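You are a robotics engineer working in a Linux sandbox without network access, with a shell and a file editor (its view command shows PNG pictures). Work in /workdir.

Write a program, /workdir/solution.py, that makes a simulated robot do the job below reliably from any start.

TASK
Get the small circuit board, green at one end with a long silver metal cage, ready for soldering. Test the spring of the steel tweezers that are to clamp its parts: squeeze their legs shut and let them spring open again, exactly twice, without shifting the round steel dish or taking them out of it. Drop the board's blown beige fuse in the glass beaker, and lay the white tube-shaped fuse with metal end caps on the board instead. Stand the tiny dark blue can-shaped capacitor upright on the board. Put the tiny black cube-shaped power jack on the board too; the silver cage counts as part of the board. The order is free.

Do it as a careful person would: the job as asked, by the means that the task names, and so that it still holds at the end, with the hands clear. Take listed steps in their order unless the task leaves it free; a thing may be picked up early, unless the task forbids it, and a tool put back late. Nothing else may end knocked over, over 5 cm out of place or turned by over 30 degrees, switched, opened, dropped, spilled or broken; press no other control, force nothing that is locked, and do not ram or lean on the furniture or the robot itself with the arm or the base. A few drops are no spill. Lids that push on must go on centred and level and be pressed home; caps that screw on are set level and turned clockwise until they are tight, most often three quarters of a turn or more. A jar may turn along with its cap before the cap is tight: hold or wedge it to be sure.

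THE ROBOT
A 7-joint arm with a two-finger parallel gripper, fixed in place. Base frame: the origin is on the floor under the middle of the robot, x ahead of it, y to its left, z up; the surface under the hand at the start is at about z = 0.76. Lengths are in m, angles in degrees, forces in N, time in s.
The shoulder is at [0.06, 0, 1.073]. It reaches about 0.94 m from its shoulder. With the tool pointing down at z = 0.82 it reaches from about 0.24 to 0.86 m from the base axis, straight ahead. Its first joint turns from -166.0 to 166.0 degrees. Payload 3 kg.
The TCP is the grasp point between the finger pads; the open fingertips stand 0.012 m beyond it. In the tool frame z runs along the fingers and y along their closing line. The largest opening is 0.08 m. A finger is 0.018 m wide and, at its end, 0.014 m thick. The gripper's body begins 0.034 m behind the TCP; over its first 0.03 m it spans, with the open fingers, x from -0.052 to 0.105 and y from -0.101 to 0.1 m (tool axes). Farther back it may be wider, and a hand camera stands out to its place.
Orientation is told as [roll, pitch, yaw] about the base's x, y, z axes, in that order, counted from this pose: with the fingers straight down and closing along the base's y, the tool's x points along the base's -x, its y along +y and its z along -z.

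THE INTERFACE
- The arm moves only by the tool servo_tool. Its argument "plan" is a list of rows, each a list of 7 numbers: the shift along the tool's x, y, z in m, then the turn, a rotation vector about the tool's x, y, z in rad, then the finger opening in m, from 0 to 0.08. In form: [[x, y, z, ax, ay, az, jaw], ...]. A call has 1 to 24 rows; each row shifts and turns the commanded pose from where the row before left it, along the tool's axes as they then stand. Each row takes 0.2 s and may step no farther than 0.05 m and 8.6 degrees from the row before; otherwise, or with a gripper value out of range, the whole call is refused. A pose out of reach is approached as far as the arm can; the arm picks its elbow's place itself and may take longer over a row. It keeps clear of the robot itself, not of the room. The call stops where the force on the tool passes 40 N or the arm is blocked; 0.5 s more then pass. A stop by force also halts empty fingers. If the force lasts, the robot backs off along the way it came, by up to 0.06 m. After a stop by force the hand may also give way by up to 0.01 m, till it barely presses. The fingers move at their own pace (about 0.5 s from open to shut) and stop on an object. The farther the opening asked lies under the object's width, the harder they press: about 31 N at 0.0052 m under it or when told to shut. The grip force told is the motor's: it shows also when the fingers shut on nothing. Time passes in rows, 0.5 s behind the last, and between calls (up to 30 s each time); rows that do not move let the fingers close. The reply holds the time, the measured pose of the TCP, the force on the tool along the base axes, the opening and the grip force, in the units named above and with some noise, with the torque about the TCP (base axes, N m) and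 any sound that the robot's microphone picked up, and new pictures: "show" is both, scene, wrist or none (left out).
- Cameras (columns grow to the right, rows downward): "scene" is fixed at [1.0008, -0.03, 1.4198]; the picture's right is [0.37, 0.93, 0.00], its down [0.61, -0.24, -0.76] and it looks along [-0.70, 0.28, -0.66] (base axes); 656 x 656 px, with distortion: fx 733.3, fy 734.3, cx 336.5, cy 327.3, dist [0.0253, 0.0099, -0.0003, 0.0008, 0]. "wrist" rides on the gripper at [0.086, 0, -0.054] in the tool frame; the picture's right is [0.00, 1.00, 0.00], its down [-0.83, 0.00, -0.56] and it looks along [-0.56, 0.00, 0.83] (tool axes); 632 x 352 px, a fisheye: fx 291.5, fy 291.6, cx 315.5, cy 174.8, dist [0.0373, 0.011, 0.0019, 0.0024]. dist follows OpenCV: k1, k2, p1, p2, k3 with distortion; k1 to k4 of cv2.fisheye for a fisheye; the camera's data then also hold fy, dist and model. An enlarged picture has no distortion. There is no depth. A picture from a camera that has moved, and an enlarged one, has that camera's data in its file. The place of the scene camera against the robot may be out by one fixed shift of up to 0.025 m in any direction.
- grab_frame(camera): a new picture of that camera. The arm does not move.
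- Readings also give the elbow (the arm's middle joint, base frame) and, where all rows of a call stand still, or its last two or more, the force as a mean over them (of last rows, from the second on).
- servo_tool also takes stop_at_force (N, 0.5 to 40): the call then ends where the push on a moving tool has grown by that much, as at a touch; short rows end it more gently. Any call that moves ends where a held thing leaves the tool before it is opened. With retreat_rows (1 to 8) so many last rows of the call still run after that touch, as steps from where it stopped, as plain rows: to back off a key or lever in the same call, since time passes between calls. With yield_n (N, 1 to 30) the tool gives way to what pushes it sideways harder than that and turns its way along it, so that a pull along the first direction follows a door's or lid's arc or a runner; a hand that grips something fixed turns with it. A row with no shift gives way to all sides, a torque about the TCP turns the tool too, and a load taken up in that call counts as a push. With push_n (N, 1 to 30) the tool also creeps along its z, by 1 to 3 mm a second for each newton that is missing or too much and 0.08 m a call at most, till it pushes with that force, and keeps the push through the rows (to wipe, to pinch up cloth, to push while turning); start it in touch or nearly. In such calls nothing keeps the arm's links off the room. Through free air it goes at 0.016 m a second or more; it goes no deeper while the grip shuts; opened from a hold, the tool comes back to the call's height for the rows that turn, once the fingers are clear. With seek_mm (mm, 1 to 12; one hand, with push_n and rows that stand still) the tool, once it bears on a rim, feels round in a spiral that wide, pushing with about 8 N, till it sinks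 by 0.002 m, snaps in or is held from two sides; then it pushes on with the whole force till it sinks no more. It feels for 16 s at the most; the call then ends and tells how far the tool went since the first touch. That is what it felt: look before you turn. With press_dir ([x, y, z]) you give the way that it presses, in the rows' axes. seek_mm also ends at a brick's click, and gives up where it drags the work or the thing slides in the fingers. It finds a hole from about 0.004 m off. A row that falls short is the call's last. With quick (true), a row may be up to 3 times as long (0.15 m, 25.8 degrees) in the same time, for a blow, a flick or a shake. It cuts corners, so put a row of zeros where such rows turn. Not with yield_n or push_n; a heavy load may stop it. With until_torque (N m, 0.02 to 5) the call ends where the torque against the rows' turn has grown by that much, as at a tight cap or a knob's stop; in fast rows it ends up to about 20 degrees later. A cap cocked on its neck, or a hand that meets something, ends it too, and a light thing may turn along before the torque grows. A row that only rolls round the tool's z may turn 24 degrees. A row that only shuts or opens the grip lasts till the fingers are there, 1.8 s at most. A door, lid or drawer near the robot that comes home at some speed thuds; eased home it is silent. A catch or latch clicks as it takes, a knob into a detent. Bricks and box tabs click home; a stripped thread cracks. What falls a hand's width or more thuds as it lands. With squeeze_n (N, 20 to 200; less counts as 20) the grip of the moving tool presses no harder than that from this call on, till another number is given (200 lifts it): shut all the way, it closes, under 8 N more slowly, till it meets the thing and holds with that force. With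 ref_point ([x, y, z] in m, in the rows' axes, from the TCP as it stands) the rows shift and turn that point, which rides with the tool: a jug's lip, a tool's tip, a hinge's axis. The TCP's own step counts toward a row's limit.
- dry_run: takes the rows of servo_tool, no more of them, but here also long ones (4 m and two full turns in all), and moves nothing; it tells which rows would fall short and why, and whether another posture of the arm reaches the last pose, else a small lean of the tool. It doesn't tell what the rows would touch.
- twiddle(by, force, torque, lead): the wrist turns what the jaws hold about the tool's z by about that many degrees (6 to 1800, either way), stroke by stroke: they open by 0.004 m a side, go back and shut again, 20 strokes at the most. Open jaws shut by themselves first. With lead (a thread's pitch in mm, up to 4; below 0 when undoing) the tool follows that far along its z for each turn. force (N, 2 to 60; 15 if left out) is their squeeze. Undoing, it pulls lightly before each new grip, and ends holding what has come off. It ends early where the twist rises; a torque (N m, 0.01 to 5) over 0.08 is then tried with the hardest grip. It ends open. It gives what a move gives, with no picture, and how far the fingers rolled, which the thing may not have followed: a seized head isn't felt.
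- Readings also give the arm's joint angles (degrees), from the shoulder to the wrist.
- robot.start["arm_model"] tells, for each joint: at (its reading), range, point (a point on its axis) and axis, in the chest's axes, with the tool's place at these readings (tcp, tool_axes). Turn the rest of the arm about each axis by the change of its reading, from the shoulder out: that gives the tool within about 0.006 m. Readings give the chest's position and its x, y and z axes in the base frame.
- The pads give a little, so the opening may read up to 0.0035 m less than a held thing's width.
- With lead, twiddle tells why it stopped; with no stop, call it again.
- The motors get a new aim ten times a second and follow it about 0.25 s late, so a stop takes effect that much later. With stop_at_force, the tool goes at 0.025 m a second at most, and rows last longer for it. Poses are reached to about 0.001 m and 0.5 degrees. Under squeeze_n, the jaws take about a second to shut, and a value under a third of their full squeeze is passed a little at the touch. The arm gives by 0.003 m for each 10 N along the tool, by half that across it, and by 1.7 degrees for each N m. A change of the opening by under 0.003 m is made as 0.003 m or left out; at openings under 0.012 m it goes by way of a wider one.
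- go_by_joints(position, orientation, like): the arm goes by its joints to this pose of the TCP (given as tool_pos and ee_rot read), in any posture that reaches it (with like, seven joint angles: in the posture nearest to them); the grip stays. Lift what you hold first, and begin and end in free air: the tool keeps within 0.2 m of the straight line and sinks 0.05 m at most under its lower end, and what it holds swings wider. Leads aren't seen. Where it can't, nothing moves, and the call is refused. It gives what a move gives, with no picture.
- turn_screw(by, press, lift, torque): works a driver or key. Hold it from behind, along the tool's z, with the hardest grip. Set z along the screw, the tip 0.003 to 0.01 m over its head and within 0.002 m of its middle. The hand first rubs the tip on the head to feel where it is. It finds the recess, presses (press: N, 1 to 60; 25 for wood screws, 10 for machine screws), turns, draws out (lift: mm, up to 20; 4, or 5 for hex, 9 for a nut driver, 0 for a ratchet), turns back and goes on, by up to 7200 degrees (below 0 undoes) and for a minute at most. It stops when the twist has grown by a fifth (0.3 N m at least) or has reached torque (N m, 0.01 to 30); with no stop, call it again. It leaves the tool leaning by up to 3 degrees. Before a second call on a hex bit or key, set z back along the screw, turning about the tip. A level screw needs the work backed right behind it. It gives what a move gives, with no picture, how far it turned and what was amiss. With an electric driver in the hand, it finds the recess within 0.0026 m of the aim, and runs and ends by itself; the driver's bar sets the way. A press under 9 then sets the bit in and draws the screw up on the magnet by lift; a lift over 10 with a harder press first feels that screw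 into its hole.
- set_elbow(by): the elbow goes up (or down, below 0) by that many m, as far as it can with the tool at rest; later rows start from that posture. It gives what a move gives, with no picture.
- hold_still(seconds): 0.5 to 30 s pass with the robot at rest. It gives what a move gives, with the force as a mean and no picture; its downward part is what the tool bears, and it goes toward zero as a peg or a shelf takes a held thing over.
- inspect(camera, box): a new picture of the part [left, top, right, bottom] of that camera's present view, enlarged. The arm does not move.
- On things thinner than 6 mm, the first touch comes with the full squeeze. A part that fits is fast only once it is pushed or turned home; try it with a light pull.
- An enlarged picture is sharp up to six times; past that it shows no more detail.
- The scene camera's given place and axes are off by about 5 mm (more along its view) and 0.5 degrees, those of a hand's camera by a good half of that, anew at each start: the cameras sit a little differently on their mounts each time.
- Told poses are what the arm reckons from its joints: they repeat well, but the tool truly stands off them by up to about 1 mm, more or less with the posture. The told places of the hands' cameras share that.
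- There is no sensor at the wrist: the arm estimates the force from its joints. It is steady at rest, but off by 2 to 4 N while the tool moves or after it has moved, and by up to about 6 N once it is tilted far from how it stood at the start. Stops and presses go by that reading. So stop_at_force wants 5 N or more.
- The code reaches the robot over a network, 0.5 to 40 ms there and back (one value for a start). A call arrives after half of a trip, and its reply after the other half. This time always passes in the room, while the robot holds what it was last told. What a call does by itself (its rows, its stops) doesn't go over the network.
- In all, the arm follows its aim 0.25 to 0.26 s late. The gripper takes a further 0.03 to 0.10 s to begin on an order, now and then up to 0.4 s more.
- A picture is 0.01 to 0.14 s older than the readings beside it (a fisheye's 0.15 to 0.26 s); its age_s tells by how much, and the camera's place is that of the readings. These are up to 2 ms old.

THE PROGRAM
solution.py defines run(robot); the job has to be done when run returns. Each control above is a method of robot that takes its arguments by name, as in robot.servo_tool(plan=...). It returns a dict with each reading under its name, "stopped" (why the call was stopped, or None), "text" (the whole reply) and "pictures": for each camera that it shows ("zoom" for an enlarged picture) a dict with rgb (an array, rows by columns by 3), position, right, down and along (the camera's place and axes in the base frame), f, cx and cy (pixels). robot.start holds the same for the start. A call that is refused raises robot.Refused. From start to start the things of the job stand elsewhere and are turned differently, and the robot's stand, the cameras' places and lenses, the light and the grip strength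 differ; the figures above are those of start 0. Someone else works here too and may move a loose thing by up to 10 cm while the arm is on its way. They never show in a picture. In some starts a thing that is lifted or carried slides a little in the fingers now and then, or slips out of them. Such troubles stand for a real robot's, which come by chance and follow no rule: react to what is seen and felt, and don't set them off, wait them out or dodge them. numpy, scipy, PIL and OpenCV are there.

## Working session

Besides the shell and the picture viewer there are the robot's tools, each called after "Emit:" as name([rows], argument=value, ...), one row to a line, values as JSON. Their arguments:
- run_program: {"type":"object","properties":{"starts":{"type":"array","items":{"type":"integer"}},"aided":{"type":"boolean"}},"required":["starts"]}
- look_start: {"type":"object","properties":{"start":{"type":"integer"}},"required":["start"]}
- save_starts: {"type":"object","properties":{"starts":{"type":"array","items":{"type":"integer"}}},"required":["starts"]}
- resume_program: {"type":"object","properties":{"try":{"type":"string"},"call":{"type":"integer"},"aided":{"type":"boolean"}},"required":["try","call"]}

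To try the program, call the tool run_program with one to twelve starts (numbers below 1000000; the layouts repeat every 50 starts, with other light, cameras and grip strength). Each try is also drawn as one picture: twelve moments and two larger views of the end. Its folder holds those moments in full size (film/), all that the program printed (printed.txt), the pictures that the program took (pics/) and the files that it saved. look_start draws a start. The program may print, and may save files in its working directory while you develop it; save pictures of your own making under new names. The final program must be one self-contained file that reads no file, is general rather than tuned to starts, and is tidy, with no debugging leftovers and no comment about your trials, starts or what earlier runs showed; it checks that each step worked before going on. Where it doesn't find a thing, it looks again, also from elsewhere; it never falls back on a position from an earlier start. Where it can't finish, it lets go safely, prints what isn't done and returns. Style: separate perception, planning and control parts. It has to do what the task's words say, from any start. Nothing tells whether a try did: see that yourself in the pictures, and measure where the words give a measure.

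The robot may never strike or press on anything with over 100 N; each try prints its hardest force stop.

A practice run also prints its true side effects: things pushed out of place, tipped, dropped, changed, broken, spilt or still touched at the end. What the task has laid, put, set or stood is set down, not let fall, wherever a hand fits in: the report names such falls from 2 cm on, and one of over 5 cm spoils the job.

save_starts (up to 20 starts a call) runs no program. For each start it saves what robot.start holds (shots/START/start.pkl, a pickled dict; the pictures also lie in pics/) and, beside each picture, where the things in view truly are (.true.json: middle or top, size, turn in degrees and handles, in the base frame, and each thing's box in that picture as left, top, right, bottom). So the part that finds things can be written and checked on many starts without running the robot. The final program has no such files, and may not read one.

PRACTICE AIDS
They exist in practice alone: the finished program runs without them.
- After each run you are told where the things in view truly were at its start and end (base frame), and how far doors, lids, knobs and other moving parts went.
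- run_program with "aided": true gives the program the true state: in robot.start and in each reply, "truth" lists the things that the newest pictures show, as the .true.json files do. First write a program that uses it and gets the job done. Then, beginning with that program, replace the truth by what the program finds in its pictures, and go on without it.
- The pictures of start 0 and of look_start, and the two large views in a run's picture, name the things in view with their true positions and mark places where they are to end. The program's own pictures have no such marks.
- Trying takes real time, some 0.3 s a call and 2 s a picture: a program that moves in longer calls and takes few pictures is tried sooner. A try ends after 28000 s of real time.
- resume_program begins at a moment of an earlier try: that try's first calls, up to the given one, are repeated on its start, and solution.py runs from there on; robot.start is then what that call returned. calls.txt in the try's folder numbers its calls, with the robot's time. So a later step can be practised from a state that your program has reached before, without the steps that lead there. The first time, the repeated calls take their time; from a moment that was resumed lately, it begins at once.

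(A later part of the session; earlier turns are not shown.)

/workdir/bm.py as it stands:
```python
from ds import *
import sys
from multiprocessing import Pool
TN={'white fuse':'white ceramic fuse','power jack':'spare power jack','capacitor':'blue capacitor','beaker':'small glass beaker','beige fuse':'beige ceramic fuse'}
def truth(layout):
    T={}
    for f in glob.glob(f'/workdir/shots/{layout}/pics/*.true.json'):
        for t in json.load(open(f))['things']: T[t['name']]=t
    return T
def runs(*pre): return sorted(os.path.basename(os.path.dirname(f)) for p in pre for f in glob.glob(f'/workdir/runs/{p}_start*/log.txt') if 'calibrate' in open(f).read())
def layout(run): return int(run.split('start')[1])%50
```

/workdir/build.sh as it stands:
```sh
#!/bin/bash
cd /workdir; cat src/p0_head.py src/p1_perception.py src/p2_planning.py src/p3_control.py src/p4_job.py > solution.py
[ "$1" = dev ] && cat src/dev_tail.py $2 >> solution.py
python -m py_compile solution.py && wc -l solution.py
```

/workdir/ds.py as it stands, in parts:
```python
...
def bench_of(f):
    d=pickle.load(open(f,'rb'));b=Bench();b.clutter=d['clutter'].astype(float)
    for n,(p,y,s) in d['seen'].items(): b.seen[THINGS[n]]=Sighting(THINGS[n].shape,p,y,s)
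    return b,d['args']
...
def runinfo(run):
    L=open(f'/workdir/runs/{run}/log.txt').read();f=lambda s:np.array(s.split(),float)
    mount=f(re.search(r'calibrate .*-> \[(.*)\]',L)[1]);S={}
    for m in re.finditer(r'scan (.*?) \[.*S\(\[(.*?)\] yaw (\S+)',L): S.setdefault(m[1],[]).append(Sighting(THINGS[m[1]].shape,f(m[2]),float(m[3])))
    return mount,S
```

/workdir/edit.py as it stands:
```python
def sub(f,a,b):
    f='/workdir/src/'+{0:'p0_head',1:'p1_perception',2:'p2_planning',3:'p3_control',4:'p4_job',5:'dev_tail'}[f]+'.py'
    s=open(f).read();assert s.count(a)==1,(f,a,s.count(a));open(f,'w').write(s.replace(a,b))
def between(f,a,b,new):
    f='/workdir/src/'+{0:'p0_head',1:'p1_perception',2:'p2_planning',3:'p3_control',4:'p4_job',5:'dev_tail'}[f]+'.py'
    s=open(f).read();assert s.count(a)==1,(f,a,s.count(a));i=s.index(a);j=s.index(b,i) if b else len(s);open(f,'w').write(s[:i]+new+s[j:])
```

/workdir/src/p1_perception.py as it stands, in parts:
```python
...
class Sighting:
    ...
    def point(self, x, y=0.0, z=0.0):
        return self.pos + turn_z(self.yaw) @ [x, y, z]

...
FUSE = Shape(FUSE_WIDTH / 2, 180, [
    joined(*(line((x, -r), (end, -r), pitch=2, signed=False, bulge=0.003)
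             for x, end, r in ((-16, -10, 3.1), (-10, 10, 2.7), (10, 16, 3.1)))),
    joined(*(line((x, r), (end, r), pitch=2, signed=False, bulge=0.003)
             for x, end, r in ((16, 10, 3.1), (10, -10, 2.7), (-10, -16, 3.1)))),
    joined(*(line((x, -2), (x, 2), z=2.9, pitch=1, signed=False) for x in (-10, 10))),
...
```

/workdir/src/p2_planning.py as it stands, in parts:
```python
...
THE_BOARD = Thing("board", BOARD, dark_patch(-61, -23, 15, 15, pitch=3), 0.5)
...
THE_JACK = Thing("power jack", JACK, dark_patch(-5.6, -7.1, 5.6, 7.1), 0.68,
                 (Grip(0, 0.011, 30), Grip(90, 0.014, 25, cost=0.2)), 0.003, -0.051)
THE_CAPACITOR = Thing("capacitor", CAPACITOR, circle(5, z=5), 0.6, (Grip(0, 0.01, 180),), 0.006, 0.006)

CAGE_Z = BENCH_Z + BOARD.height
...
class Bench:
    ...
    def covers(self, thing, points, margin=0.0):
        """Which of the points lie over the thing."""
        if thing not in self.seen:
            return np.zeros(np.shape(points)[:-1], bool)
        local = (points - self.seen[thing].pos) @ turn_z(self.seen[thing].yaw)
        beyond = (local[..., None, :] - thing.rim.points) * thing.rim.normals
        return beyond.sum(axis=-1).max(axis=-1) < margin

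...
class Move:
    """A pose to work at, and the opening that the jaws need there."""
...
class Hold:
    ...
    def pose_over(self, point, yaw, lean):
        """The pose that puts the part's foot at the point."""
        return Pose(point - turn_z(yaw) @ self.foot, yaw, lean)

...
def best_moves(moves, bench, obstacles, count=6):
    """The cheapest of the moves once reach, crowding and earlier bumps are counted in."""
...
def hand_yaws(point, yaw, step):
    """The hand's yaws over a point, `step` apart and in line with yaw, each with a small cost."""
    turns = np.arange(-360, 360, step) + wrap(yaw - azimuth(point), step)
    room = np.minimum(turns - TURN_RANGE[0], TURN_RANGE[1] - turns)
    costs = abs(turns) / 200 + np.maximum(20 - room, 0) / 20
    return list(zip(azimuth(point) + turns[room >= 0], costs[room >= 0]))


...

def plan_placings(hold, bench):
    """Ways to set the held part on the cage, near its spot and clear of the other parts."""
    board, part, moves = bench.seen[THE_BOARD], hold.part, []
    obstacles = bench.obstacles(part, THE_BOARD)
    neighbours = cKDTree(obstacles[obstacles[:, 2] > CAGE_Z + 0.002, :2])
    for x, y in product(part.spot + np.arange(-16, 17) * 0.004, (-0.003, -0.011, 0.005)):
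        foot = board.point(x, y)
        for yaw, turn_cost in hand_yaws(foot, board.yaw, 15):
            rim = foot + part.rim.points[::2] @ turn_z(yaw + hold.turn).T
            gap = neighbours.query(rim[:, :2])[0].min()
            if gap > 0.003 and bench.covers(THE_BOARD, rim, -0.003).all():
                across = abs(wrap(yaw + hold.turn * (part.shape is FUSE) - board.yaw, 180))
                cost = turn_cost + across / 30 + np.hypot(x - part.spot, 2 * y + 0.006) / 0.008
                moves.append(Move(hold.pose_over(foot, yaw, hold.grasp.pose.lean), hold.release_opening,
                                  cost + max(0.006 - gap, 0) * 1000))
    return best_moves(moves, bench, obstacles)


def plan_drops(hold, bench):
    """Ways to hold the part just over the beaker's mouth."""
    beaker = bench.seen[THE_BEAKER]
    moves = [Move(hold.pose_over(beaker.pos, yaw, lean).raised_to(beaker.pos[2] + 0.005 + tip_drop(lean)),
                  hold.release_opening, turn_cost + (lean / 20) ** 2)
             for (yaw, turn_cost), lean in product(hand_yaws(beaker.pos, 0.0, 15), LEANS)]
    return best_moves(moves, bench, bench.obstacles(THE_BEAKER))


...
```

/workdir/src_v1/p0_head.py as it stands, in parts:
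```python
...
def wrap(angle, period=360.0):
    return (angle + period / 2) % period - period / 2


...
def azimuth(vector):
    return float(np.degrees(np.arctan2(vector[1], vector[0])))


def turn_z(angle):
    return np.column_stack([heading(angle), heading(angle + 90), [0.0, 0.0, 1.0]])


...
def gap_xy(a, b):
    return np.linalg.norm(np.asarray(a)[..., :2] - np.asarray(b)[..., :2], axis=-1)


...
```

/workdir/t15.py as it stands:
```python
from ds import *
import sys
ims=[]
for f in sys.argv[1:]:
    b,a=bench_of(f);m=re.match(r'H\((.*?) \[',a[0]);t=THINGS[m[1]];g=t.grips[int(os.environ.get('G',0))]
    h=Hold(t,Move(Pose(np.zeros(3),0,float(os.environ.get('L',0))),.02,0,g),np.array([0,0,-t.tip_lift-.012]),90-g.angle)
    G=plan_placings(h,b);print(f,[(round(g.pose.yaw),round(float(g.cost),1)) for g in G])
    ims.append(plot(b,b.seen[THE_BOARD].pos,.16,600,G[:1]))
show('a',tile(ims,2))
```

View /workdir/v/a.png

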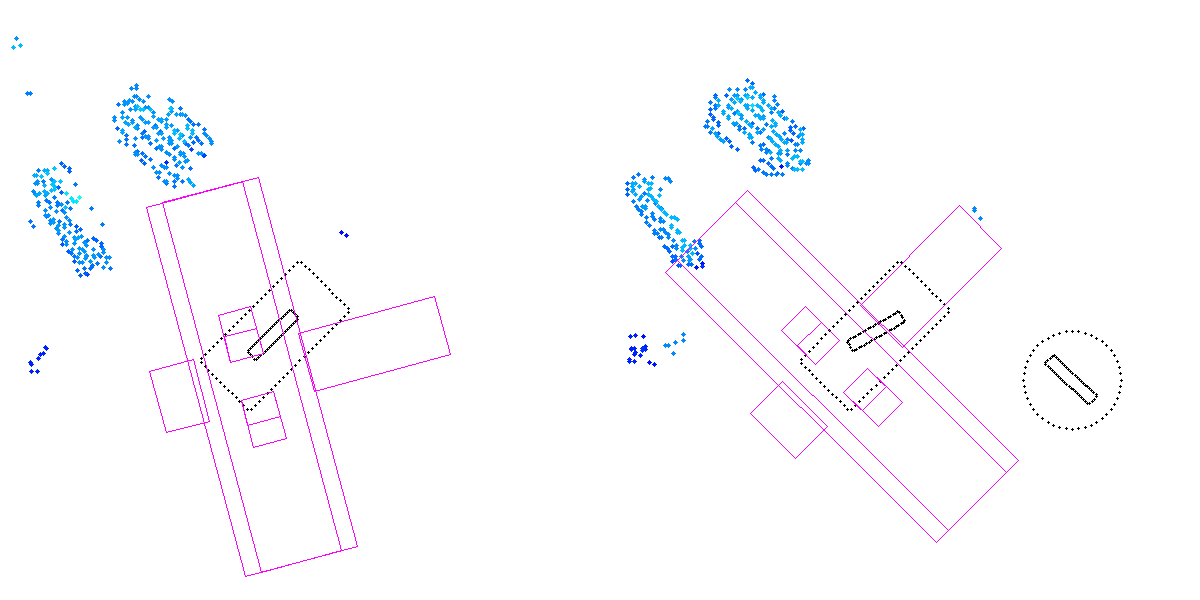

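```bash
cd /workdir; python - <<'E'
from edit import *
sub(2,"0.003, -0.051)","0.003, -0.047)")
sub(2,"0.006, 0.006)","0.006, 0.002)")
between(2,"def plan_placings","def plan_drops",'''def plan_placings(hold, bench):
    """Ways to set the held part on the cage, near its spot and clear of the other parts.

    The fuse leaves the most room if it lies across the cage.
    """
    board, part, moves = bench.seen[THE_BOARD], hold.part, []
    obstacles = bench.obstacles(part, THE_BOARD)
    neighbours = cKDTree(obstacles[obstacles[:, 2] > CAGE_Z + 0.002, :2])
    for x, y in product(part.spot + np.arange(-16, 17) * 0.004, (-0.003, -0.01, 0.004)):
        foot = board.point(x, y)
        for yaw, turn_cost in hand_yaws(foot, board.yaw, 15) if bench.covers(THE_BOARD, foot, -0.0085) else ():
            rim = foot + part.rim.points[::2] @ turn_z(yaw + hold.turn).T
            gap = neighbours.query(rim[:, :2])[0].min()
            if gap > 0.003 and bench.covers(THE_BOARD, rim, -0.001).all():
                askew = abs(wrap(yaw + hold.turn - board.yaw - 90, 180)) * (part.shape is FUSE)
                cost = turn_cost + askew / 30 + np.hypot(x - part.spot, 2 * y + 0.006) / 0.008
                moves.append(Move(hold.pose_over(foot, yaw, hold.grasp.pose.lean), hold.release_opening,
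                                  cost + max(0.008 - gap, 0) * 500))
    return best_moves(moves, bench, obstacles)


''')
E
./build.sh dev; python t15.py runs/015_start64/bench_23*placings.pkl runs/015_start67/bench_21*placings.pkl runs/015_start67/bench_17*placings.pkl;  L=25 python t15.py runs/015_start67/bench_27*placings.pkl
```

```text
1569 solution.py
runs/015_start64/bench_233_plan_placings.pkl [(135, 2.6), (120, 2.8), (-30, 2.9), (150, 3.0), (-15, 3.4), (105, 3.4)]
runs/015_start67/bench_214_plan_placings.pkl [(135, 1.3), (120, 1.6), (150, 1.7), (-30, 2.1), (135, 2.2), (120, 2.2)]
runs/015_start67/bench_174_plan_placings.pkl [(120, 0.8), (135, 1.3), (120, 1.3), (120, 1.3), (135, 1.4), (105, 1.4)]
runs/015_start67/bench_272_plan_placings.pkl [(30, 2.3), (180, 2.5), (195, 3.0), (180, 3.6), (30, 3.6), (180, 3.9)]
```

Emit:
run_program(starts=[62,116,108])

```text
start 62: the program ran to its end; ended at 1894 s after 1118 calls; force stops 1, the hardest at 40 N; side effects: none; picture: runs/016_start62/film.png
truly, at the start (base frame, m): tweezers leg middle [0.662, 0.108, 0.778], turned to -0.0 degrees (shut 0.0, open 5.0); beige ceramic fuse middle [0.449, 0.357, 0.769], turned -45.0 degrees; small glass beaker middle [0.283, 0.416, 0.788], turned 73.0 degrees; blue capacitor middle [0.688, 0.421, 0.77], turned -168.0 degrees; card slot board middle [0.463, 0.343, 0.763], turned -45.0 degrees; white ceramic fuse middle [0.781, 0.359, 0.763], turned 148.0 degrees; spare power jack middle [0.526, 0.243, 0.765], turned 81.0 degrees; steel tweezers middle [0.668, 0.111, 0.778], turned -47.0 degrees; steel parts dish middle [0.675, 0.103, 0.781], turned -45.0 degrees; grey penlight cell middle [0.555, 0.421, 0.767], turned 49.0 degrees; coin cell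 middle [0.435, 0.485, 0.762], turned -45.0 degrees; blue penlight cell middle [0.506, 0.471, 0.767], turned 35.0 degrees
truly, at the end (base frame, m): tweezers leg middle [0.662, 0.109, 0.778], turned to -0.0 degrees (shut 0.0, open 5.0); beige ceramic fuse middle [0.284, 0.413, 0.772], turned -105.0 degrees; small glass beaker middle [0.283, 0.416, 0.788], turned 73.0 degrees; blue capacitor middle [0.466, 0.339, 0.776], turned -144.0 degrees; card slot board middle [0.463, 0.343, 0.763], turned -45.0 degrees; white ceramic fuse middle [0.423, 0.376, 0.769], turned -150.0 degrees; spare power jack middle [0.505, 0.241, 0.767], turned 56.0 degrees; grey penlight cell middle [0.555, 0.421, 0.767], turned 49.0 degrees; coin cell middle [0.435, 0.485, 0.762], turned -45.0 degrees; blue penlight cell middle [0.506, 0.471, 0.767], turned 35.0 degrees
truly, parts that move: tweezers leg turns from 0 (shut) to 5 (open) degrees: -0 at the start, -0 to 5.3 on the way, -0 at the end; multimeter dial turns from 0 (shut) to 144 (open) degrees: 0 at the start, 0 to 0 on the way, 0 at the end; brush slider slides from 0 (shut) to 19 (open) mm: 0 at the start, 0 to 0 on the way, 0 at the end; solder station heat knob turns from 0 (shut) to 180 (open) degrees: 0 at the start, 0 to 0 on the way, 0 at the end; supply volts knob turns from 0 (shut) to 270 (open) degrees: 0 at the start, 0 to 0 on the way, 0 at the end; supply current limit knob turns from 0 (shut) to 270 (open) degrees: 0 at the start, 0 to 0 on the way, 0 at the end; supply power switch turns from 0 (shut) to 40 (open) degrees: -0 at the start, -0 to -0 on the way, -0 at the end; top left parts cabinet drawer slides from 0 (shut) to 125 (open) mm: 0 at the start, 0 to 0 on the way, 0 at the end
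Lost sight of the white fuse; looking again.
Trouble in move_part: the hand has no free way to the board
Trouble in move_part: the hand has no free way to the board
Trouble in move_part: the hand has no free way to the board
Trouble in move_part: it found no way there; nothing moved
Trouble in move_part: it found no way there; nothing moved
Lost sight of the capacitor; looking again.
Trouble in move_part: it found no way there; nothing moved
Trouble in move_part: it found no way there; nothing moved
Trouble in move_part: it found no way there; nothing moved
Trouble in move_part: it found no way there; nothing moved
Trouble in move_part: it found no way there; nothing moved
Not done: the power jack is not in place at the board.

start 116: the program ran to its end; ended at 677 s after 374 calls; force stops 0; side effects: none; picture: runs/016_start116/film.png
truly, at the start (base frame, m): tweezers leg middle [0.566, 0.161, 0.778], turned to -0.0 degrees (shut 0.0, open 5.0); beige ceramic fuse middle [0.353, 0.41, 0.769], turned -45.0 degrees; small glass beaker middle [0.266, 0.484, 0.788], turned -158.0 degrees; blue capacitor middle [0.527, 0.455, 0.77], turned 92.0 degrees; card slot board middle [0.368, 0.396, 0.763], turned -45.0 degrees; white ceramic fuse middle [0.583, 0.523, 0.763], turned 144.0 degrees; spare power jack middle [0.352, 0.241, 0.765], turned 179.0 degrees; grey penlight cell middle [0.46, 0.474, 0.767], turned 49.0 degrees; blue penlight cell middle [0.41, 0.524, 0.767], turned 35.0 degrees; coin cell middle [0.339, 0.538, 0.762], turned -45.0 degrees; steel tweezers middle [0.572, 0.164, 0.778], turned -47.0 degrees; spare processor chip middle [0.353, 0.587, 0.762], turned -39.0 degrees; power resistor middle [0.629, 0.304, 0.765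], turned -35.0 degrees; steel parts dish middle [0.58, 0.156, 0.781], turned -45.0 degrees; soldering iron cord middle [0.599, 0.599, 0.766]
truly, at the end (base frame, m): tweezers leg middle [0.566, 0.161, 0.778], turned to -0.0 degrees (shut 0.0, open 5.0); beige ceramic fuse middle [0.266, 0.484, 0.772], turned -120.0 degrees; small glass beaker middle [0.266, 0.484, 0.788], turned -158.0 degrees; blue capacitor middle [0.367, 0.393, 0.776], turned 172.0 degrees; card slot board middle [0.368, 0.396, 0.763], turned -45.0 degrees; white ceramic fuse middle [0.35, 0.41, 0.769], turned -135.0 degrees; spare power jack middle [0.336, 0.426, 0.771], turned -134.0 degrees; grey penlight cell middle [0.46, 0.474, 0.767], turned 49.0 degrees; blue penlight cell middle [0.41, 0.524, 0.767], turned 35.0 degrees; coin cell middle [0.339, 0.538, 0.762], turned -45.0 degrees; spare processor chip middle [0.353, 0.587, 0.762], turned -39.0 degrees
truly, parts that move: tweezers leg turns from 0 (shut) to 5 (open) degrees: -0 at the start, -0 to 5.3 on the way, -0 at the end; multimeter dial turns from 0 (shut) to 144 (open) degrees: 0 at the start, 0 to 0 on the way, 0 at the end; supply volts knob turns from 0 (shut) to 270 (open) degrees: 0 at the start, 0 to 0 on the way, 0 at the end; solder station heat knob turns from 0 (shut) to 180 (open) degrees: 0 at the start, 0 to 0 on the way, 0 at the end; supply current limit knob turns from 0 (shut) to 270 (open) degrees: 0 at the start, 0 to 0 on the way, 0 at the end; supply power switch turns from 0 (shut) to 40 (open) degrees: -0 at the start, -0 to -0 on the way, -0 at the end
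Trouble in move_part: the hand came down on something
Trouble in move_part: the hand came down on something
Trouble in move_part: the hand came down on something
The board is ready for soldering.

start 108: the program ran to its end; ended at 1069 s after 571 calls; force stops 0; side effects: none; picture: runs/016_start108/film.png
truly, at the start (base frame, m): tweezers leg middle [0.744, 0.097, 0.778], turned to -0.0 degrees (shut 0.0, open 5.0); beige ceramic fuse middle [0.531, 0.346, 0.769], turned -45.0 degrees; small glass beaker middle [0.376, 0.363, 0.788], turned -21.0 degrees; blue capacitor middle [0.711, 0.301, 0.77], turned -22.0 degrees; card slot board middle [0.545, 0.332, 0.763], turned -45.0 degrees; white ceramic fuse middle [0.823, 0.16, 0.763], turned -55.0 degrees; spare power jack middle [0.628, 0.216, 0.765], turned -88.0 degrees; coin cell middle [0.517, 0.473, 0.762], turned -45.0 degrees; grey penlight cell middle [0.637, 0.41, 0.767], turned 49.0 degrees; blue penlight cell middle [0.588, 0.459, 0.767], turned 35.0 degrees; steel tweezers middle [0.75, 0.099, 0.778], turned -47.0 degrees
truly, at the end (base frame, m): tweezers leg middle [0.743, 0.096, 0.778], turned to -0.0 degrees (shut 0.0, open 5.0); beige ceramic fuse middle [0.37, 0.371, 0.772], turned 43.0 degrees; small glass beaker middle [0.376, 0.363, 0.788], turned -21.0 degrees; blue capacitor middle [0.543, 0.328, 0.776], turned -86.0 degrees; card slot board middle [0.545, 0.332, 0.763], turned -45.0 degrees; white ceramic fuse middle [0.527, 0.345, 0.769], turned -135.0 degrees; spare power jack middle [0.508, 0.363, 0.771], turned -60.0 degrees; coin cell middle [0.517, 0.473, 0.762], turned -45.0 degrees
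truly, parts that move: tweezers leg turns from 0 (shut) to 5 (open) degrees: -0 at the start, -0 to 5.3 on the way, -0 at the end; solder station heat knob turns from 0 (shut) to 180 (open) degrees: 0 at the start, 0 to 0 on the way, 0 at the end; supply volts knob turns from 0 (shut) to 270 (open) degrees: 0 at the start, 0 to 0 on the way, 0 at the end; supply current limit knob turns from 0 (shut) to 270 (open) degrees: 0 at the start, 0 to 0 on the way, 0 at the end; supply power switch turns from 0 (shut) to 40 (open) degrees: -0 at the start, -0 to -0 on the way, -0 at the end; multimeter dial turns from 0 (shut) to 144 (open) degrees: 0 at the start, 0 to 0 on the way, 0 at the end; top left parts cabinet drawer slides from 0 (shut) to 125 (open) mm: 0 at the start, 0 to 0 on the way, 0 at the end
Trouble in move_part: the white fuse is nowhere to be seen
Trouble in move_part: the hand met something on its way to the board
Lost sight of the white fuse; looking again.
The board is ready for soldering.
```

```bash
cd /workdir; cat > lg.sh <<'E'
grep -v "^   follow\|^   refollow\|set_jaws 0.0[1-9]" runs/$1/log.txt | sed -E 's/stopped in (row [0-9]+): the force on the tool (changed|passed)[^[]*/\1 \2 /; s/, M\(.*//; s/ \[\., \.\]//' | awk -v a=$2 -v b=$3 '{if($1+0>0)n=$1+0; if(n>=a&&n<=b)print}' | cut -c1-${4:-170}
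E
bash lg.sh 016_start62 148 275; grep -A8 "no way there" runs/016_start62/log.txt | head -12 | cut -c1-150
```

```text
153 is_in_place beige fuse -> True
153 hints white fuse -> [[0.7801 0.362  0.7632], [0.7261 0.2576 0.7632]]
166 scan white fuse [0.7801 0.362  0.7632] 0 -> S([0.7805 0.3615 0.7632] yaw 147.8 sc 0.84)
166 plan_grasps white fuse . -> [M([0.7805 0.3615 0.774 ] yaw 63 lean 10 open 0.0463 cost 9.59 0)
   recognise white fuse S([0.7818 0.3615 0.7632] yaw 0.0 sc 0.00)
178 scan white fuse [0.7818 0.3615 0.7632] 0 -> None
182 hints white fuse -> [[0.8081 0.2826 0.7632], [0.7228 0.2514 0.7632]]
194 scan white fuse [0.8081 0.2826 0.7632] 0 -> S([0.8084 0.2825 0.7632] yaw 150.9 sc 0.83)
194 plan_grasps white fuse . -> [M([0.8084 0.2825 0.774 ] yaw -24 lean 10 open 0.0225 cost 0.67 90)
201 approach white fuse . -> M([0.811  0.2802 0.774 ] yaw -24 lean 10 open 0.0225 cost 0.67 90)
202 servo_tool !! row 5 changed [0.8121, 0.2803, 0.776] 0.0225 []
202 lower_onto P([0.811  0.2802 0.774 ] -24 10) -> 0.0020
204 set_jaws 0.0000 -> 0.0046
205 pick_up white fuse -> None
205 plan_placings H(white fuse [ 0.     0.    -0.016]) . -> [M([0.4235 0.3785 0.782 ] yaw 30 lean 10 open 0.0163 cost 12.56 )
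212 approach board . -> M([0.426  0.3779 0.782 ] yaw 30 lean 10 open 0.0163 cost 12.56 )
213 servo_tool !! row 7 changed [0.4264, 0.378, 0.7809] 0.0046 []
213 lower_onto P([0.426  0.3779 0.779 ] 30 10) -> 0.0019
   recognise white fuse S([0.4228 0.378  0.7692] yaw 29.8 sc 0.85)
221 is_in_place white fuse -> True
221 hints power jack -> [[0.5245 0.2451 0.771 ], [0.499  0.3314 0.771 ]]
233 scan power jack [0.5245 0.2451 0.771 ] 0 -> S([0.5251 0.2452 0.771 ] yaw 81.8 sc 0.97)
233 plan_grasps power jack . -> [M([0.5251 0.2452 0.775 ] yaw -8 lean 0 open 0.0252 cost 0.17 0)
240 approach power jack . -> M([0.5273 0.2438 0.775 ] yaw -8 lean 0 open 0.0252 cost 0.17 0)
241 lower_onto P([0.5273 0.2438 0.775 ] -8 0) -> 0.0002
242 set_jaws 0.0000 -> 0.0101
243 pick_up power jack -> None
243 plan_placings H(power jack [ 0.      0.     -0.0152]) . -> []
243 approach RAISED Setback('the hand has no free way to the board') 
247 servo_tool !! row 8 changed [0.527, 0.2444, 0.7752] 0.0101 []
247 lower_onto P([0.5265 0.2438 0.7722] -9 -0) -> 0.0030
249 recover -> None
261 scan power jack [0.5273 0.2438 0.771 ] 0 -> S([0.5248 0.2456 0.771 ] yaw 81.5 sc 0.97)
261 plan_grasps power jack . -> [M([0.5248 0.2456 0.775 ] yaw -8 lean 0 open 0.0252 cost 0.17 0)
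268 approach power jack . -> M([0.5271 0.244  0.775 ] yaw -9 lean 0 open 0.0252 cost 0.17 0)
269 lower_onto P([0.5271 0.244  0.775 ] -9 0) -> 0.0003
270 set_jaws 0.0000 -> 0.0101
271 pick_up power jack -> None
271 plan_placings H(power jack [ 0.      0.     -0.0153]) . -> []
271 approach RAISED Setback('the hand has no free way to the board') 
275 servo_tool !! row 7 changed [0.528, 0.2436, 0.7753] 0.0101 []
275 lower_onto P([0.5274 0.2437 0.7723] -9 0) -> 0.0030
393 rest RAISED Refused('it found no way there; nothing moved') Traceback (most recent call last):
  File "solution.py", line 1524, in g
    try: r=f(*a,**k)
           ~^^^^^^^^
  File "solution.py", line 1036, in rest
    self.reading = self.robot.go_by_joints(position=goal.pos.tolist(), orientation=[0.0, 0.0, goal.yaw],
                   ~~~~~~~~~~~~~~~~~~~~~~~^^^^^^^^^^^^^^^^^^^^^^^^^^^^^^^^^^^^^^^^^^^^^^^^^^^^^^^^^^^^^^
                                           like=[goal.yaw, *self.REST_JOINTS])
                                           ^^^^^^^^^^^^^^^^^^^^^^^^^^^^^^^^^^^
--
Refused: it found no way there; nothing moved
```

```bash
cd /workdir; grep -h -E "^fingers|calibrate" runs/01[456]_start62/log.txt | cut -c1-200;  python t15.py runs/016_start62/bench_205*placings.pkl runs/016_start62/bench_243*placings.pkl; bash lg.sh 016_start62 300 395 | grep -v "^ " | tail -24; awk '$1>=386 && $1<=400' runs/016_start62/joints.txt
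```

```text
fingers [(0.88, [-2.9, -0.3]), (0.72, [-0.9, -0.0]), (0.89, [-1.7, 0.0]), (0.72, [-1.8, 0.3])]
47 calibrate S([0.4623 0.3467 0.766 ] yaw 314.8 sc 0.99) [., .] [[S([0.3908 0.4106 0.9329] yaw -41.0 sc 0.00), .], [S([0.4615 0.3714 0.9343] yaw 38.7 sc 0.00), .]] -> [-0.0002  0.0004 -0.0046  0.0027 
fingers [(np.float64(0.83), [-3.4, 0.1]), (np.float64(0.66), [0.3, 0.3]), (np.float64(0.88), [-1.2, -0.2]), (np.float64(0.73), [-1.7, 0.2])]
47 calibrate S([0.4623 0.3468 0.766 ] yaw 314.8 sc 0.99) [., .] [[S([0.3904 0.4108 0.9346] yaw -41.4 sc 0.00), .], [S([0.4613 0.372  0.9343] yaw 38.8 sc 0.00), .]] -> [-0.0002  0.0003 -0.0044  0.0023 
fingers [(np.float64(0.82), [-3.5, 0.1]), (np.float64(0.67), [-0.9, 0.1]), (np.float64(0.89), [-1.2, -0.2]), (np.float64(0.72), [-1.8, 0.3])]
47 calibrate S([0.4622 0.3467 0.766 ] yaw 314.8 sc 0.99) [., .] [[S([0.3918 0.4109 0.9344] yaw -40.7 sc 0.00), .], [S([0.4615 0.3714 0.9347] yaw 38.7 sc 0.00), .]] -> [-0.0003  0.0004 -0.0045  0.0027 
runs/016_start62/bench_205_plan_placings.pkl []
runs/016_start62/bench_243_plan_placings.pkl []
301 servo_tool !! stopped in row 5: the held thing left the tool; the commanded pose is now the measured one [0.5285, 0.244, 0.8855] 0.0 ['heard: thud']
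303 recover -> None
308 scan power jack [0.5283 0.2442 0.771 ] 0 -> None
312 hints power jack -> [[0.4879 0.3176 0.771 ], [0.6486 0.4294 0.771 ]]
324 scan power jack [0.4879 0.3176 0.771 ] 0 -> None
329 scan power jack [0.6486 0.4294 0.771 ] 0 -> None
334 scan power jack [0.7914 0.2176 0.771 ] 0 -> None
352 hints power jack -> [[0.8112 0.284  0.771 ], [0.4903 0.318  0.771 ]]
357 scan power jack [0.8112 0.284  0.771 ] 0 -> None
369 scan power jack [0.4903 0.318  0.771 ] 0 -> None
374 scan power jack [0.0873 0.3759 0.771 ] 0 -> None
379 scan power jack [0.0652 0.3975 0.771 ] 0 -> None
391 servo_tool !! None [-0.1769, 0.3894, 1.0659] 0.0251 ["out of reach, approached as far as the arm can: row 8 (row 8: the arm would meet the robot's body; short by 0.01
393 rest RAISED Refused('it found no way there; nothing moved') Traceback (most recent call last):
Refused: it found no way there; nothing moved

393 recover -> None
387 servo_tool [0.16 0.4  1.07] [71, -24, 4, 144, 2, 60, -72]
389 servo_tool [-0.01  0.43  1.07] [83, -20, 16, 140, 6, 60, -76]
391 servo_tool [-0.18  0.39  1.07] [163, -20, -39, 136, -14, 60, -60]
392 servo_tool [-0.2   0.44  1.13] [152, -10, -30, 120, -5, 69, 10]
394 servo_tool [0.45 0.28 1.07] [96, -22, -56, 131, -21, 64, 20]
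395 servo_tool [0.49 0.22 1.07] [92, -23, -60, 131, -22, 63, 20]
398 servo_tool [0.44 0.2  1.13] [84, -36, -46, 133, -26, 75, 26]
399 go_by_joints [0.44 0.2  1.13] [26, -23, 2, 134, 1, 69, 3]
400 servo_tool [0.44 0.23 1.07] [26, -18, 4, 138, 2, 59, 5]
```

View /workdir/v/a.png

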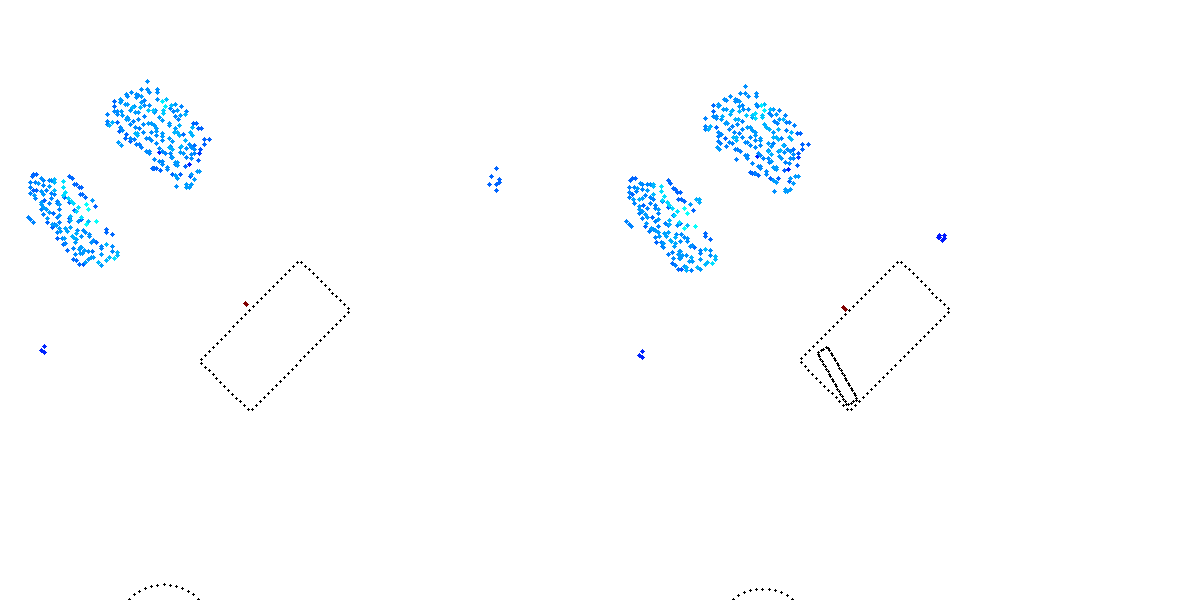

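```bash
cd /workdir; cat > acc.py <<'E'
from bm import *
np.set_printoptions(precision=1,suppress=True,linewidth=200)
for run in runs(*sys.argv[1:]):
    L=open(f'runs/{run}/log.txt').read();T=truth(layout(run));out=''
    for name in ('beige fuse','power jack','capacitor'):
        c=np.array(T[TN[name]]['centre']);R=turn_z(azimuth(c))
        m=re.search(r'scan %s \[.*S\(\[(.*?)\]'%name,L);a=re.search(r'approach %s \. -> M\(\[(.*?)\]'%name,L)
        for x in (m,a):
            e=((np.array(x[1].split(),float)-c)@R)[:2]*1e3 if x else np.array([99,99])
            out+='%5.1f%5.1f '%tuple(np.clip(e,-9,9))
        out+='|'
    print(run[:3],run[9:].rjust(3),out,(runinfo(run)[0]*1e3).round(1))
E
python acc.py 011 014 015 016
```

```text
011  10   0.3 -0.7   0.3 -0.9 |  0.5 -0.6   0.7  1.0 |  0.9 -0.3   1.7  1.3 | [-1.1  3.4 -1.6 -7.6 -4.8 -0.2]
011  13  -0.7 -1.0  -0.1 -0.7 | -0.6 -1.4  -0.2 -0.5 | -0.1 -1.0  -0.1 -0.4 | [ 3.3 -2.7 -5.1 -2.7 -5.  -2.7]
011  15   0.3  0.6  -0.9  0.5 |  0.3  0.4  -0.1  0.1 |  0.5  0.8   0.3  0.4 | [-0.3  3.3 -2.2 -1.5  4.7 -0.4]
011   2   0.3 -0.4   0.8 -0.6 |  0.5 -0.5  -0.0 -1.1 |  0.1 -0.8  -0.1 -1.0 | [-0.6 -1.  -1.6 -2.7  0.1  5.3]
011   3  -0.7  1.2  -0.5  0.5 | -0.9  0.5  -0.7 -0.5 | -0.3  0.4   0.1  0.2 | [ 0.3 -5.7  2.7 -3.7  8.1 -5.5]
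011   4   0.9 -0.3   0.7  0.1 |  1.7  0.1   1.6  1.0 |  1.9  0.1   2.1  0.7 | [ 1.7 -1.2 -0.3 -3.8 -0.7  1.6]
014  55   0.1  0.3   0.2  0.5 |  0.1 -0.4  -0.1 -0.3 | -0.1 -0.3  -0.0 -0.1 | [-0.9 -0.8  0.8 -3.9  1.3 -6.7]
014  56  -0.2 -0.9  -0.2 -0.5 |  0.3 -0.1   0.4 -0.5 | -0.7 -0.1  -0.3 -0.5 | [-4.  -0.5  4.9 -0.4 -1.1  3.3]
014  57  -0.4 -0.4  -0.2 -0.4 | -0.3 -0.5   0.0 -0.1 | -0.2 -0.4   0.6 -0.4 | [-0.1  1.1  3.7 -2.4  2.6 -1.9]
014  58  -0.4 -0.2  -0.4  0.1 | -0.3  0.2  -0.1  0.6 | -0.5 -0.3  -0.5 -0.1 | [-0.  -1.4  4.1 -3.5 -0.9  5.7]
014  59  -0.2  1.3   0.3  1.8 | -0.0  0.9   0.7  1.5 | -0.1  0.7   1.2  0.5 | [ 2.   1.3  4.6  2.9 -1.3 -0.1]
014  61   0.7 -1.2   0.7 -0.7 |  1.2 -0.6   1.5 -1.0 |  0.9 -1.1   1.4 -0.8 | [ 2.3  1.5 -5.3 -2.2  0.8  0.2]
014  62   0.2  2.2   0.5  0.2 |  0.0  2.2   1.7  0.2 | -9.0  9.0   9.0  9.0 | [-0.2  0.4 -4.6  2.7  0.8 -7.3]
014  64  -0.7  0.3  -0.4  0.6 | -0.5  0.4   0.2  0.2 | -0.3 -0.5   0.8 -0.7 | [-1.6  2.7  0.7 -4.2  1.2  2. ]
014  66   1.4 -0.6   1.2 -0.2 |  0.9 -0.6   1.0  0.3 |  0.9 -0.4   1.1 -0.2 | [ 1.2  2.   3.4 -0.9  2.6 -1.9]
014  67   0.9  1.0   0.3  0.8 |  0.7  0.7   0.6  0.1 |  1.2  1.4   1.7  1.3 | [-0.8 -0.1  0.5  3.9  0.5 -3.3]
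014  68   0.3 -1.1  -0.3 -1.0 |  0.7 -0.9   0.6 -1.1 |  0.7 -1.5   0.4 -1.5 | [ 0.7  1.4 -7.3  0.9  3.5  6.8]
014  69  -0.4  0.8  -0.6  1.1 |  0.3  0.1   0.3  0.2 |  0.4  0.3   0.4  0.3 | [ 2.5  0.1  2.6  1.3 -2.   4.4]
015  62   0.3  2.3   0.9  1.7 |  0.2  2.4   1.5  0.4 |  0.5  2.5   0.3  2.5 | [-0.2  0.3 -4.4  2.3  0.6 -5.4]
015  64  -0.6  0.4  -0.1  0.1 | -0.6  0.5   0.1  0.2 | -0.3 -0.4   0.4 -0.9 | [-1.8  2.4  1.3 -4.9  2.2  1.5]
015  66   1.3 -0.7   1.3 -0.5 |  0.9 -0.7   0.5  0.0 |  0.9 -0.4   0.6  0.0 | [ 1.6  1.7  3.1 -2.1  1.1 -0.7]
015  67   0.8  0.7   0.2  0.9 |  0.5  0.5   0.5  0.5 |  1.2  1.3   1.1  1.3 | [-0.8  0.   0.6  4.6  0.6 -5.5]
016 108  -0.7 -0.3  -0.8  0.0 | -0.5  0.2  -0.3  0.1 | -0.8 -0.6  -0.6 -0.5 | [ 2.   0.1  4.1 -0.1  4.2 -2.1]
016 116   0.5  0.2   0.8  0.7 | -0.3 -0.1   0.1  0.5 | -0.2  0.3   0.4  0.3 | [ 1.3 -0.2  1.3  6.7  0.2  3.8]
016  62   0.2  2.4   1.3 -9.0 |  0.1  2.4   1.5  0.2 |  0.5  2.7   0.4  2.7 | [-0.3  0.4 -4.5  2.7  0.9 -6. ]
```

```bash
cd /workdir; bash lg.sh 016_start116 160 260 | grep -E "approach|lower_onto|!!"; echo; bash lg.sh 016_start108 150 520 150 | grep -v "^   rec" | grep -E "white|board|RAISED|!!" | head -50
```

```text
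172 approach white fuse . -> M([0.583  0.5234 0.774 ] yaw 139 lean 10 open 0.0225 cost 1.09 90)
173 servo_tool !! row 5 changed [0.5834, 0.5236, 0.7776] 0.0229 []
173 lower_onto P([0.583  0.5234 0.774 ] 139 10) -> 0.0036
194 approach white fuse . -> M([0.5833 0.5235 0.774 ] yaw -11 lean 10 open 0.0314 cost 2.35 90)
195 lower_onto P([0.5833 0.5235 0.774 ] -11 10) -> 0.0025
216 approach white fuse . -> M([0.5831 0.5239 0.773 ] yaw 114 lean 0 open 0.0348 cost 2.80 90)
217 servo_tool !! row 5 changed [0.5836, 0.5243, 0.7767] 0.0347 []
217 lower_onto P([0.5831 0.5239 0.773 ] 114 0) -> 0.0037
237 approach white fuse . -> M([0.5834 0.5236 0.773 ] yaw 53 lean 0 open 0.0460 cost 3.06 0)
238 lower_onto P([0.5834 0.5236 0.773 ] 53 0) -> -0.0002
247 approach board . -> M([0.3492 0.4105 0.7788] yaw 135 lean -0 open 0.0420 cost 0.43 )
248 servo_tool !! row 7 changed [0.349, 0.4107, 0.778] 0.0308 []
248 lower_onto P([0.3492 0.4105 0.7758] 135 -0) -> 0.0022

154 hints white fuse -> [[0.643  0.4194 0.7632], [0.553  0.3257 0.7632]]
159 scan white fuse [0.643  0.4194 0.7632] 0 -> None
171 scan white fuse [0.553  0.3257 0.7632] 0 -> None
176 scan white fuse [0.8121 0.2395 0.7632] 0 -> None
180 hints white fuse -> [[0.6422 0.4176 0.7632], [0.5528 0.3255 0.7632]]
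185 scan white fuse [0.6422 0.4176 0.7632] 0 -> None
197 scan white fuse [0.5528 0.3255 0.7632] 0 -> None
202 scan white fuse [0.7957 0.4451 0.7632] 0 -> None
221 hints white fuse -> [[0.5526 0.3256 0.7632], [0.6426 0.4193 0.7632]]
234 scan white fuse [0.5526 0.3256 0.7632] 0 -> None
239 scan white fuse [0.6426 0.4193 0.7632] 0 -> None
244 scan white fuse [0.8117 0.2395 0.7632] 0 -> None
249 scan white fuse [0.4976 0.3664 0.7632] 0 -> None
296 hints white fuse -> [[0.823  0.1594 0.7632], [0.4967 0.3671 0.7632]]
302 scan white fuse [0.823  0.1594 0.7632] 70 -> None
308 scan white fuse [0.4967 0.3671 0.7632] 70 -> None
313 scan white fuse [0.8058 0.2362 0.7632] 70 -> None
325 scan white fuse [0.5523 0.3263 0.7632] 70 -> None
354 approach board . -> M([0.5084 0.3623 0.7813] yaw 30 lean -0 open 0.0210 cost 0.03 )
355 servo_tool !! row 7 changed [0.5083, 0.3629, 0.7827] 0.0099 []
389 servo_tool !! stopped in row 3: the held thing left the tool; the commanded pose is now the measured one [0.5435, 0.3274, 0.8809] 0.0 ['heard: thu
389 approach RAISED Setback('the hand met something on its way to the board') 
428 approach board . -> M([0.5436 0.3278 0.7842] yaw 60 lean 0 open 0.0200 cost 0.14 )
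429 servo_tool !! row 7 changed [0.543, 0.3277, 0.7841] 0.0087 []
461 scan board [0.5443 0.3314 0.766 ] 0 -> S([0.5439 0.3314 0.766 ] yaw 315.0 sc 0.86)
465 is_in_place white fuse -> False
473 hints white fuse -> [[0.823  0.1594 0.7632], [0.4967 0.3671 0.7632]]
485 scan white fuse [0.823  0.1594 0.7632] 0 -> S([0.8223 0.1589 0.7632] yaw 127.4 sc 0.74)
485 plan_grasps white fuse . -> [M([0.8223 0.1589 0.773 ] yaw 37 lean 0 open 0.0460 cost 7.39 0)
504 scan white fuse [0.8228 0.1597 0.7632] 0 -> S([0.8225 0.1592 0.7632] yaw 125.1 sc 0.72)
504 plan_grasps white fuse . -> [M([0.8225 0.1592 0.773 ] yaw 35 lean 0 open 0.0460 cost 7.37 0)
511 approach white fuse . -> M([0.8231 0.1594 0.773 ] yaw 36 lean 0 open 0.0460 cost 7.37 0)
514 pick_up white fuse -> None
514 plan_placings H(white fuse [-0.      0.     -0.0128]) . -> [M([0.5262 0.3448 0.7788] yaw -45 lean -0 open 0.0420 cost 0.39 )
```

```bash
cd /workdir; cat > t16.py <<'E'
from bm import *
from scipy.sparse.csgraph import connected_components
def comps(P,r=.012):
    t=cKDTree(P);n,l=connected_components(t.sparse_distance_matrix(t,r),directed=False);return l,np.bincount(l)[l]
rows=[]
for run in runs('011','014','015','016'):
    F=sorted(glob.glob(f'runs/{run}/bench_*.pkl'))
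    if not F: continue
    b,a=bench_of(F[-1] if run!='016_start62' else F[6]);P=b.clutter;l,n=comps(P)
    big=P[(n>=40)&(P[:,2]>.79)];T=cKDTree(big[:,:2])
    for k in np.unique(l[(P[:,2]>.79)&(n<40)]):
        Q=P[l==k];d=T.query(Q[:,:2])[0].min()
        near=min(gap_xy(Q,s.pos).min() for s in b.seen.values())
        if d>.03: rows.append((len(Q),run,Q.mean(0).round(3).tolist(),round(d,2),round(near,2)))
import collections
print(sorted(collections.Counter(r[0] for r in rows).items()))
for r in sorted(rows,reverse=True):
    if r[4]<.14: print(*r)
E
python t16.py | head -50
```

```text
[(1, 35), (2, 27), (3, 37), (4, 15), (5, 4), (6, 10), (7, 4), (8, 6), (9, 1), (10, 5), (11, 4), (12, 1), (15, 2), (16, 4), (17, 3), (18, 2), (19, 1), (20, 2), (21, 3), (22, 2), (24, 1), (25, 1), (27, 2), (28, 2), (31, 1), (32, 1), (34, 1), (35, 1), (36, 1)]
25 014_start64 [0.729, 0.193, 0.793] 0.25 0.08
21 011_start3 [0.665, 0.14, 0.798] 0.22 0.08
20 016_start108 [0.782, 0.01, 0.799] 0.35 0.08
17 014_start62 [0.758, 0.115, 0.789] 0.26 0.08
16 015_start64 [0.729, 0.196, 0.794] 0.25 0.08
16 014_start69 [0.61, 0.077, 0.796] 0.34 0.08
15 016_start62 [0.744, 0.152, 0.8] 0.25 0.08
15 014_start66 [0.594, 0.074, 0.799] 0.39 0.08
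12 011_start13 [0.632, 0.261, 0.802] 0.16 0.08
11 015_start66 [0.523, 0.095, 0.803] 0.42 0.08
11 014_start64 [0.721, 0.237, 0.799] 0.21 0.08
10 016_start108 [0.835, 0.061, 0.801] 0.29 0.08
10 014_start69 [0.658, 0.187, 0.796] 0.23 0.08
10 011_start13 [0.602, 0.287, 0.801] 0.17 0.08
10 011_start10 [0.465, -0.377, 0.799] 0.35 0.09
8 015_start64 [0.707, 0.258, 0.806] 0.19 0.08
8 015_start62 [0.759, 0.103, 0.793] 0.27 0.08
8 014_start59 [0.581, 0.12, 0.795] 0.31 0.08
8 011_start3 [0.676, 0.192, 0.799] 0.18 0.08
7 014_start69 [0.659, 0.122, 0.796] 0.28 0.08
7 014_start69 [0.636, 0.091, 0.797] 0.32 0.08
7 014_start67 [0.553, 0.101, 0.793] 0.29 0.08
7 014_start55 [0.576, 0.111, 0.809] 0.34 0.08
6 016_start108 [0.686, 0.04, 0.808] 0.36 0.08
6 015_start67 [0.612, 0.207, 0.792] 0.17 0.08
6 015_start62 [0.725, 0.038, 0.79] 0.34 0.08
6 014_start59 [0.653, 0.178, 0.791] 0.23 0.08
6 014_start55 [0.688, 0.038, 0.794] 0.36 0.08
6 011_start4 [0.776, 0.032, 0.797] 0.31 0.08
6 011_start3 [0.606, 0.101, 0.801] 0.3 0.08
6 011_start10 [0.628, -0.418, 0.798] 0.22 0.08
6 011_start10 [0.474, -0.352, 0.793] 0.34 0.08
5 015_start64 [0.719, 0.174, 0.794] 0.28 0.08
5 011_start4 [0.631, 0.034, 0.811] 0.39 0.08
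5 011_start15 [0.788, 0.005, 0.791] 0.36 0.08
4 016_start62 [0.716, 0.032, 0.788] 0.36 0.08
4 016_start116 [0.638, 0.095, 0.796] 0.36 0.08
4 015_start66 [0.582, 0.072, 0.799] 0.41 0.08
4 015_start64 [0.585, 0.146, 0.804] 0.35 0.08
4 014_start62 [0.754, 0.072, 0.794] 0.31 0.08
4 014_start61 [0.445, 0.349, 0.81] 0.26 0.08
4 014_start59 [0.653, 0.225, 0.802] 0.19 0.08
4 014_start59 [0.641, 0.155, 0.795] 0.25 0.09
4 014_start55 [0.598, 0.063, 0.806] 0.37 0.08
4 011_start3 [0.636, 0.109, 0.796] 0.28 0.08
4 011_start2 [0.634, -0.245, 0.795] 0.16 0.08
4 011_start13 [0.644, 0.19, 0.791] 0.21 0.08
3 016_start62 [0.76, 0.091, 0.793] 0.29 0.09
3 016_start62 [0.748, 0.061, 0.791] 0.32 0.08
```

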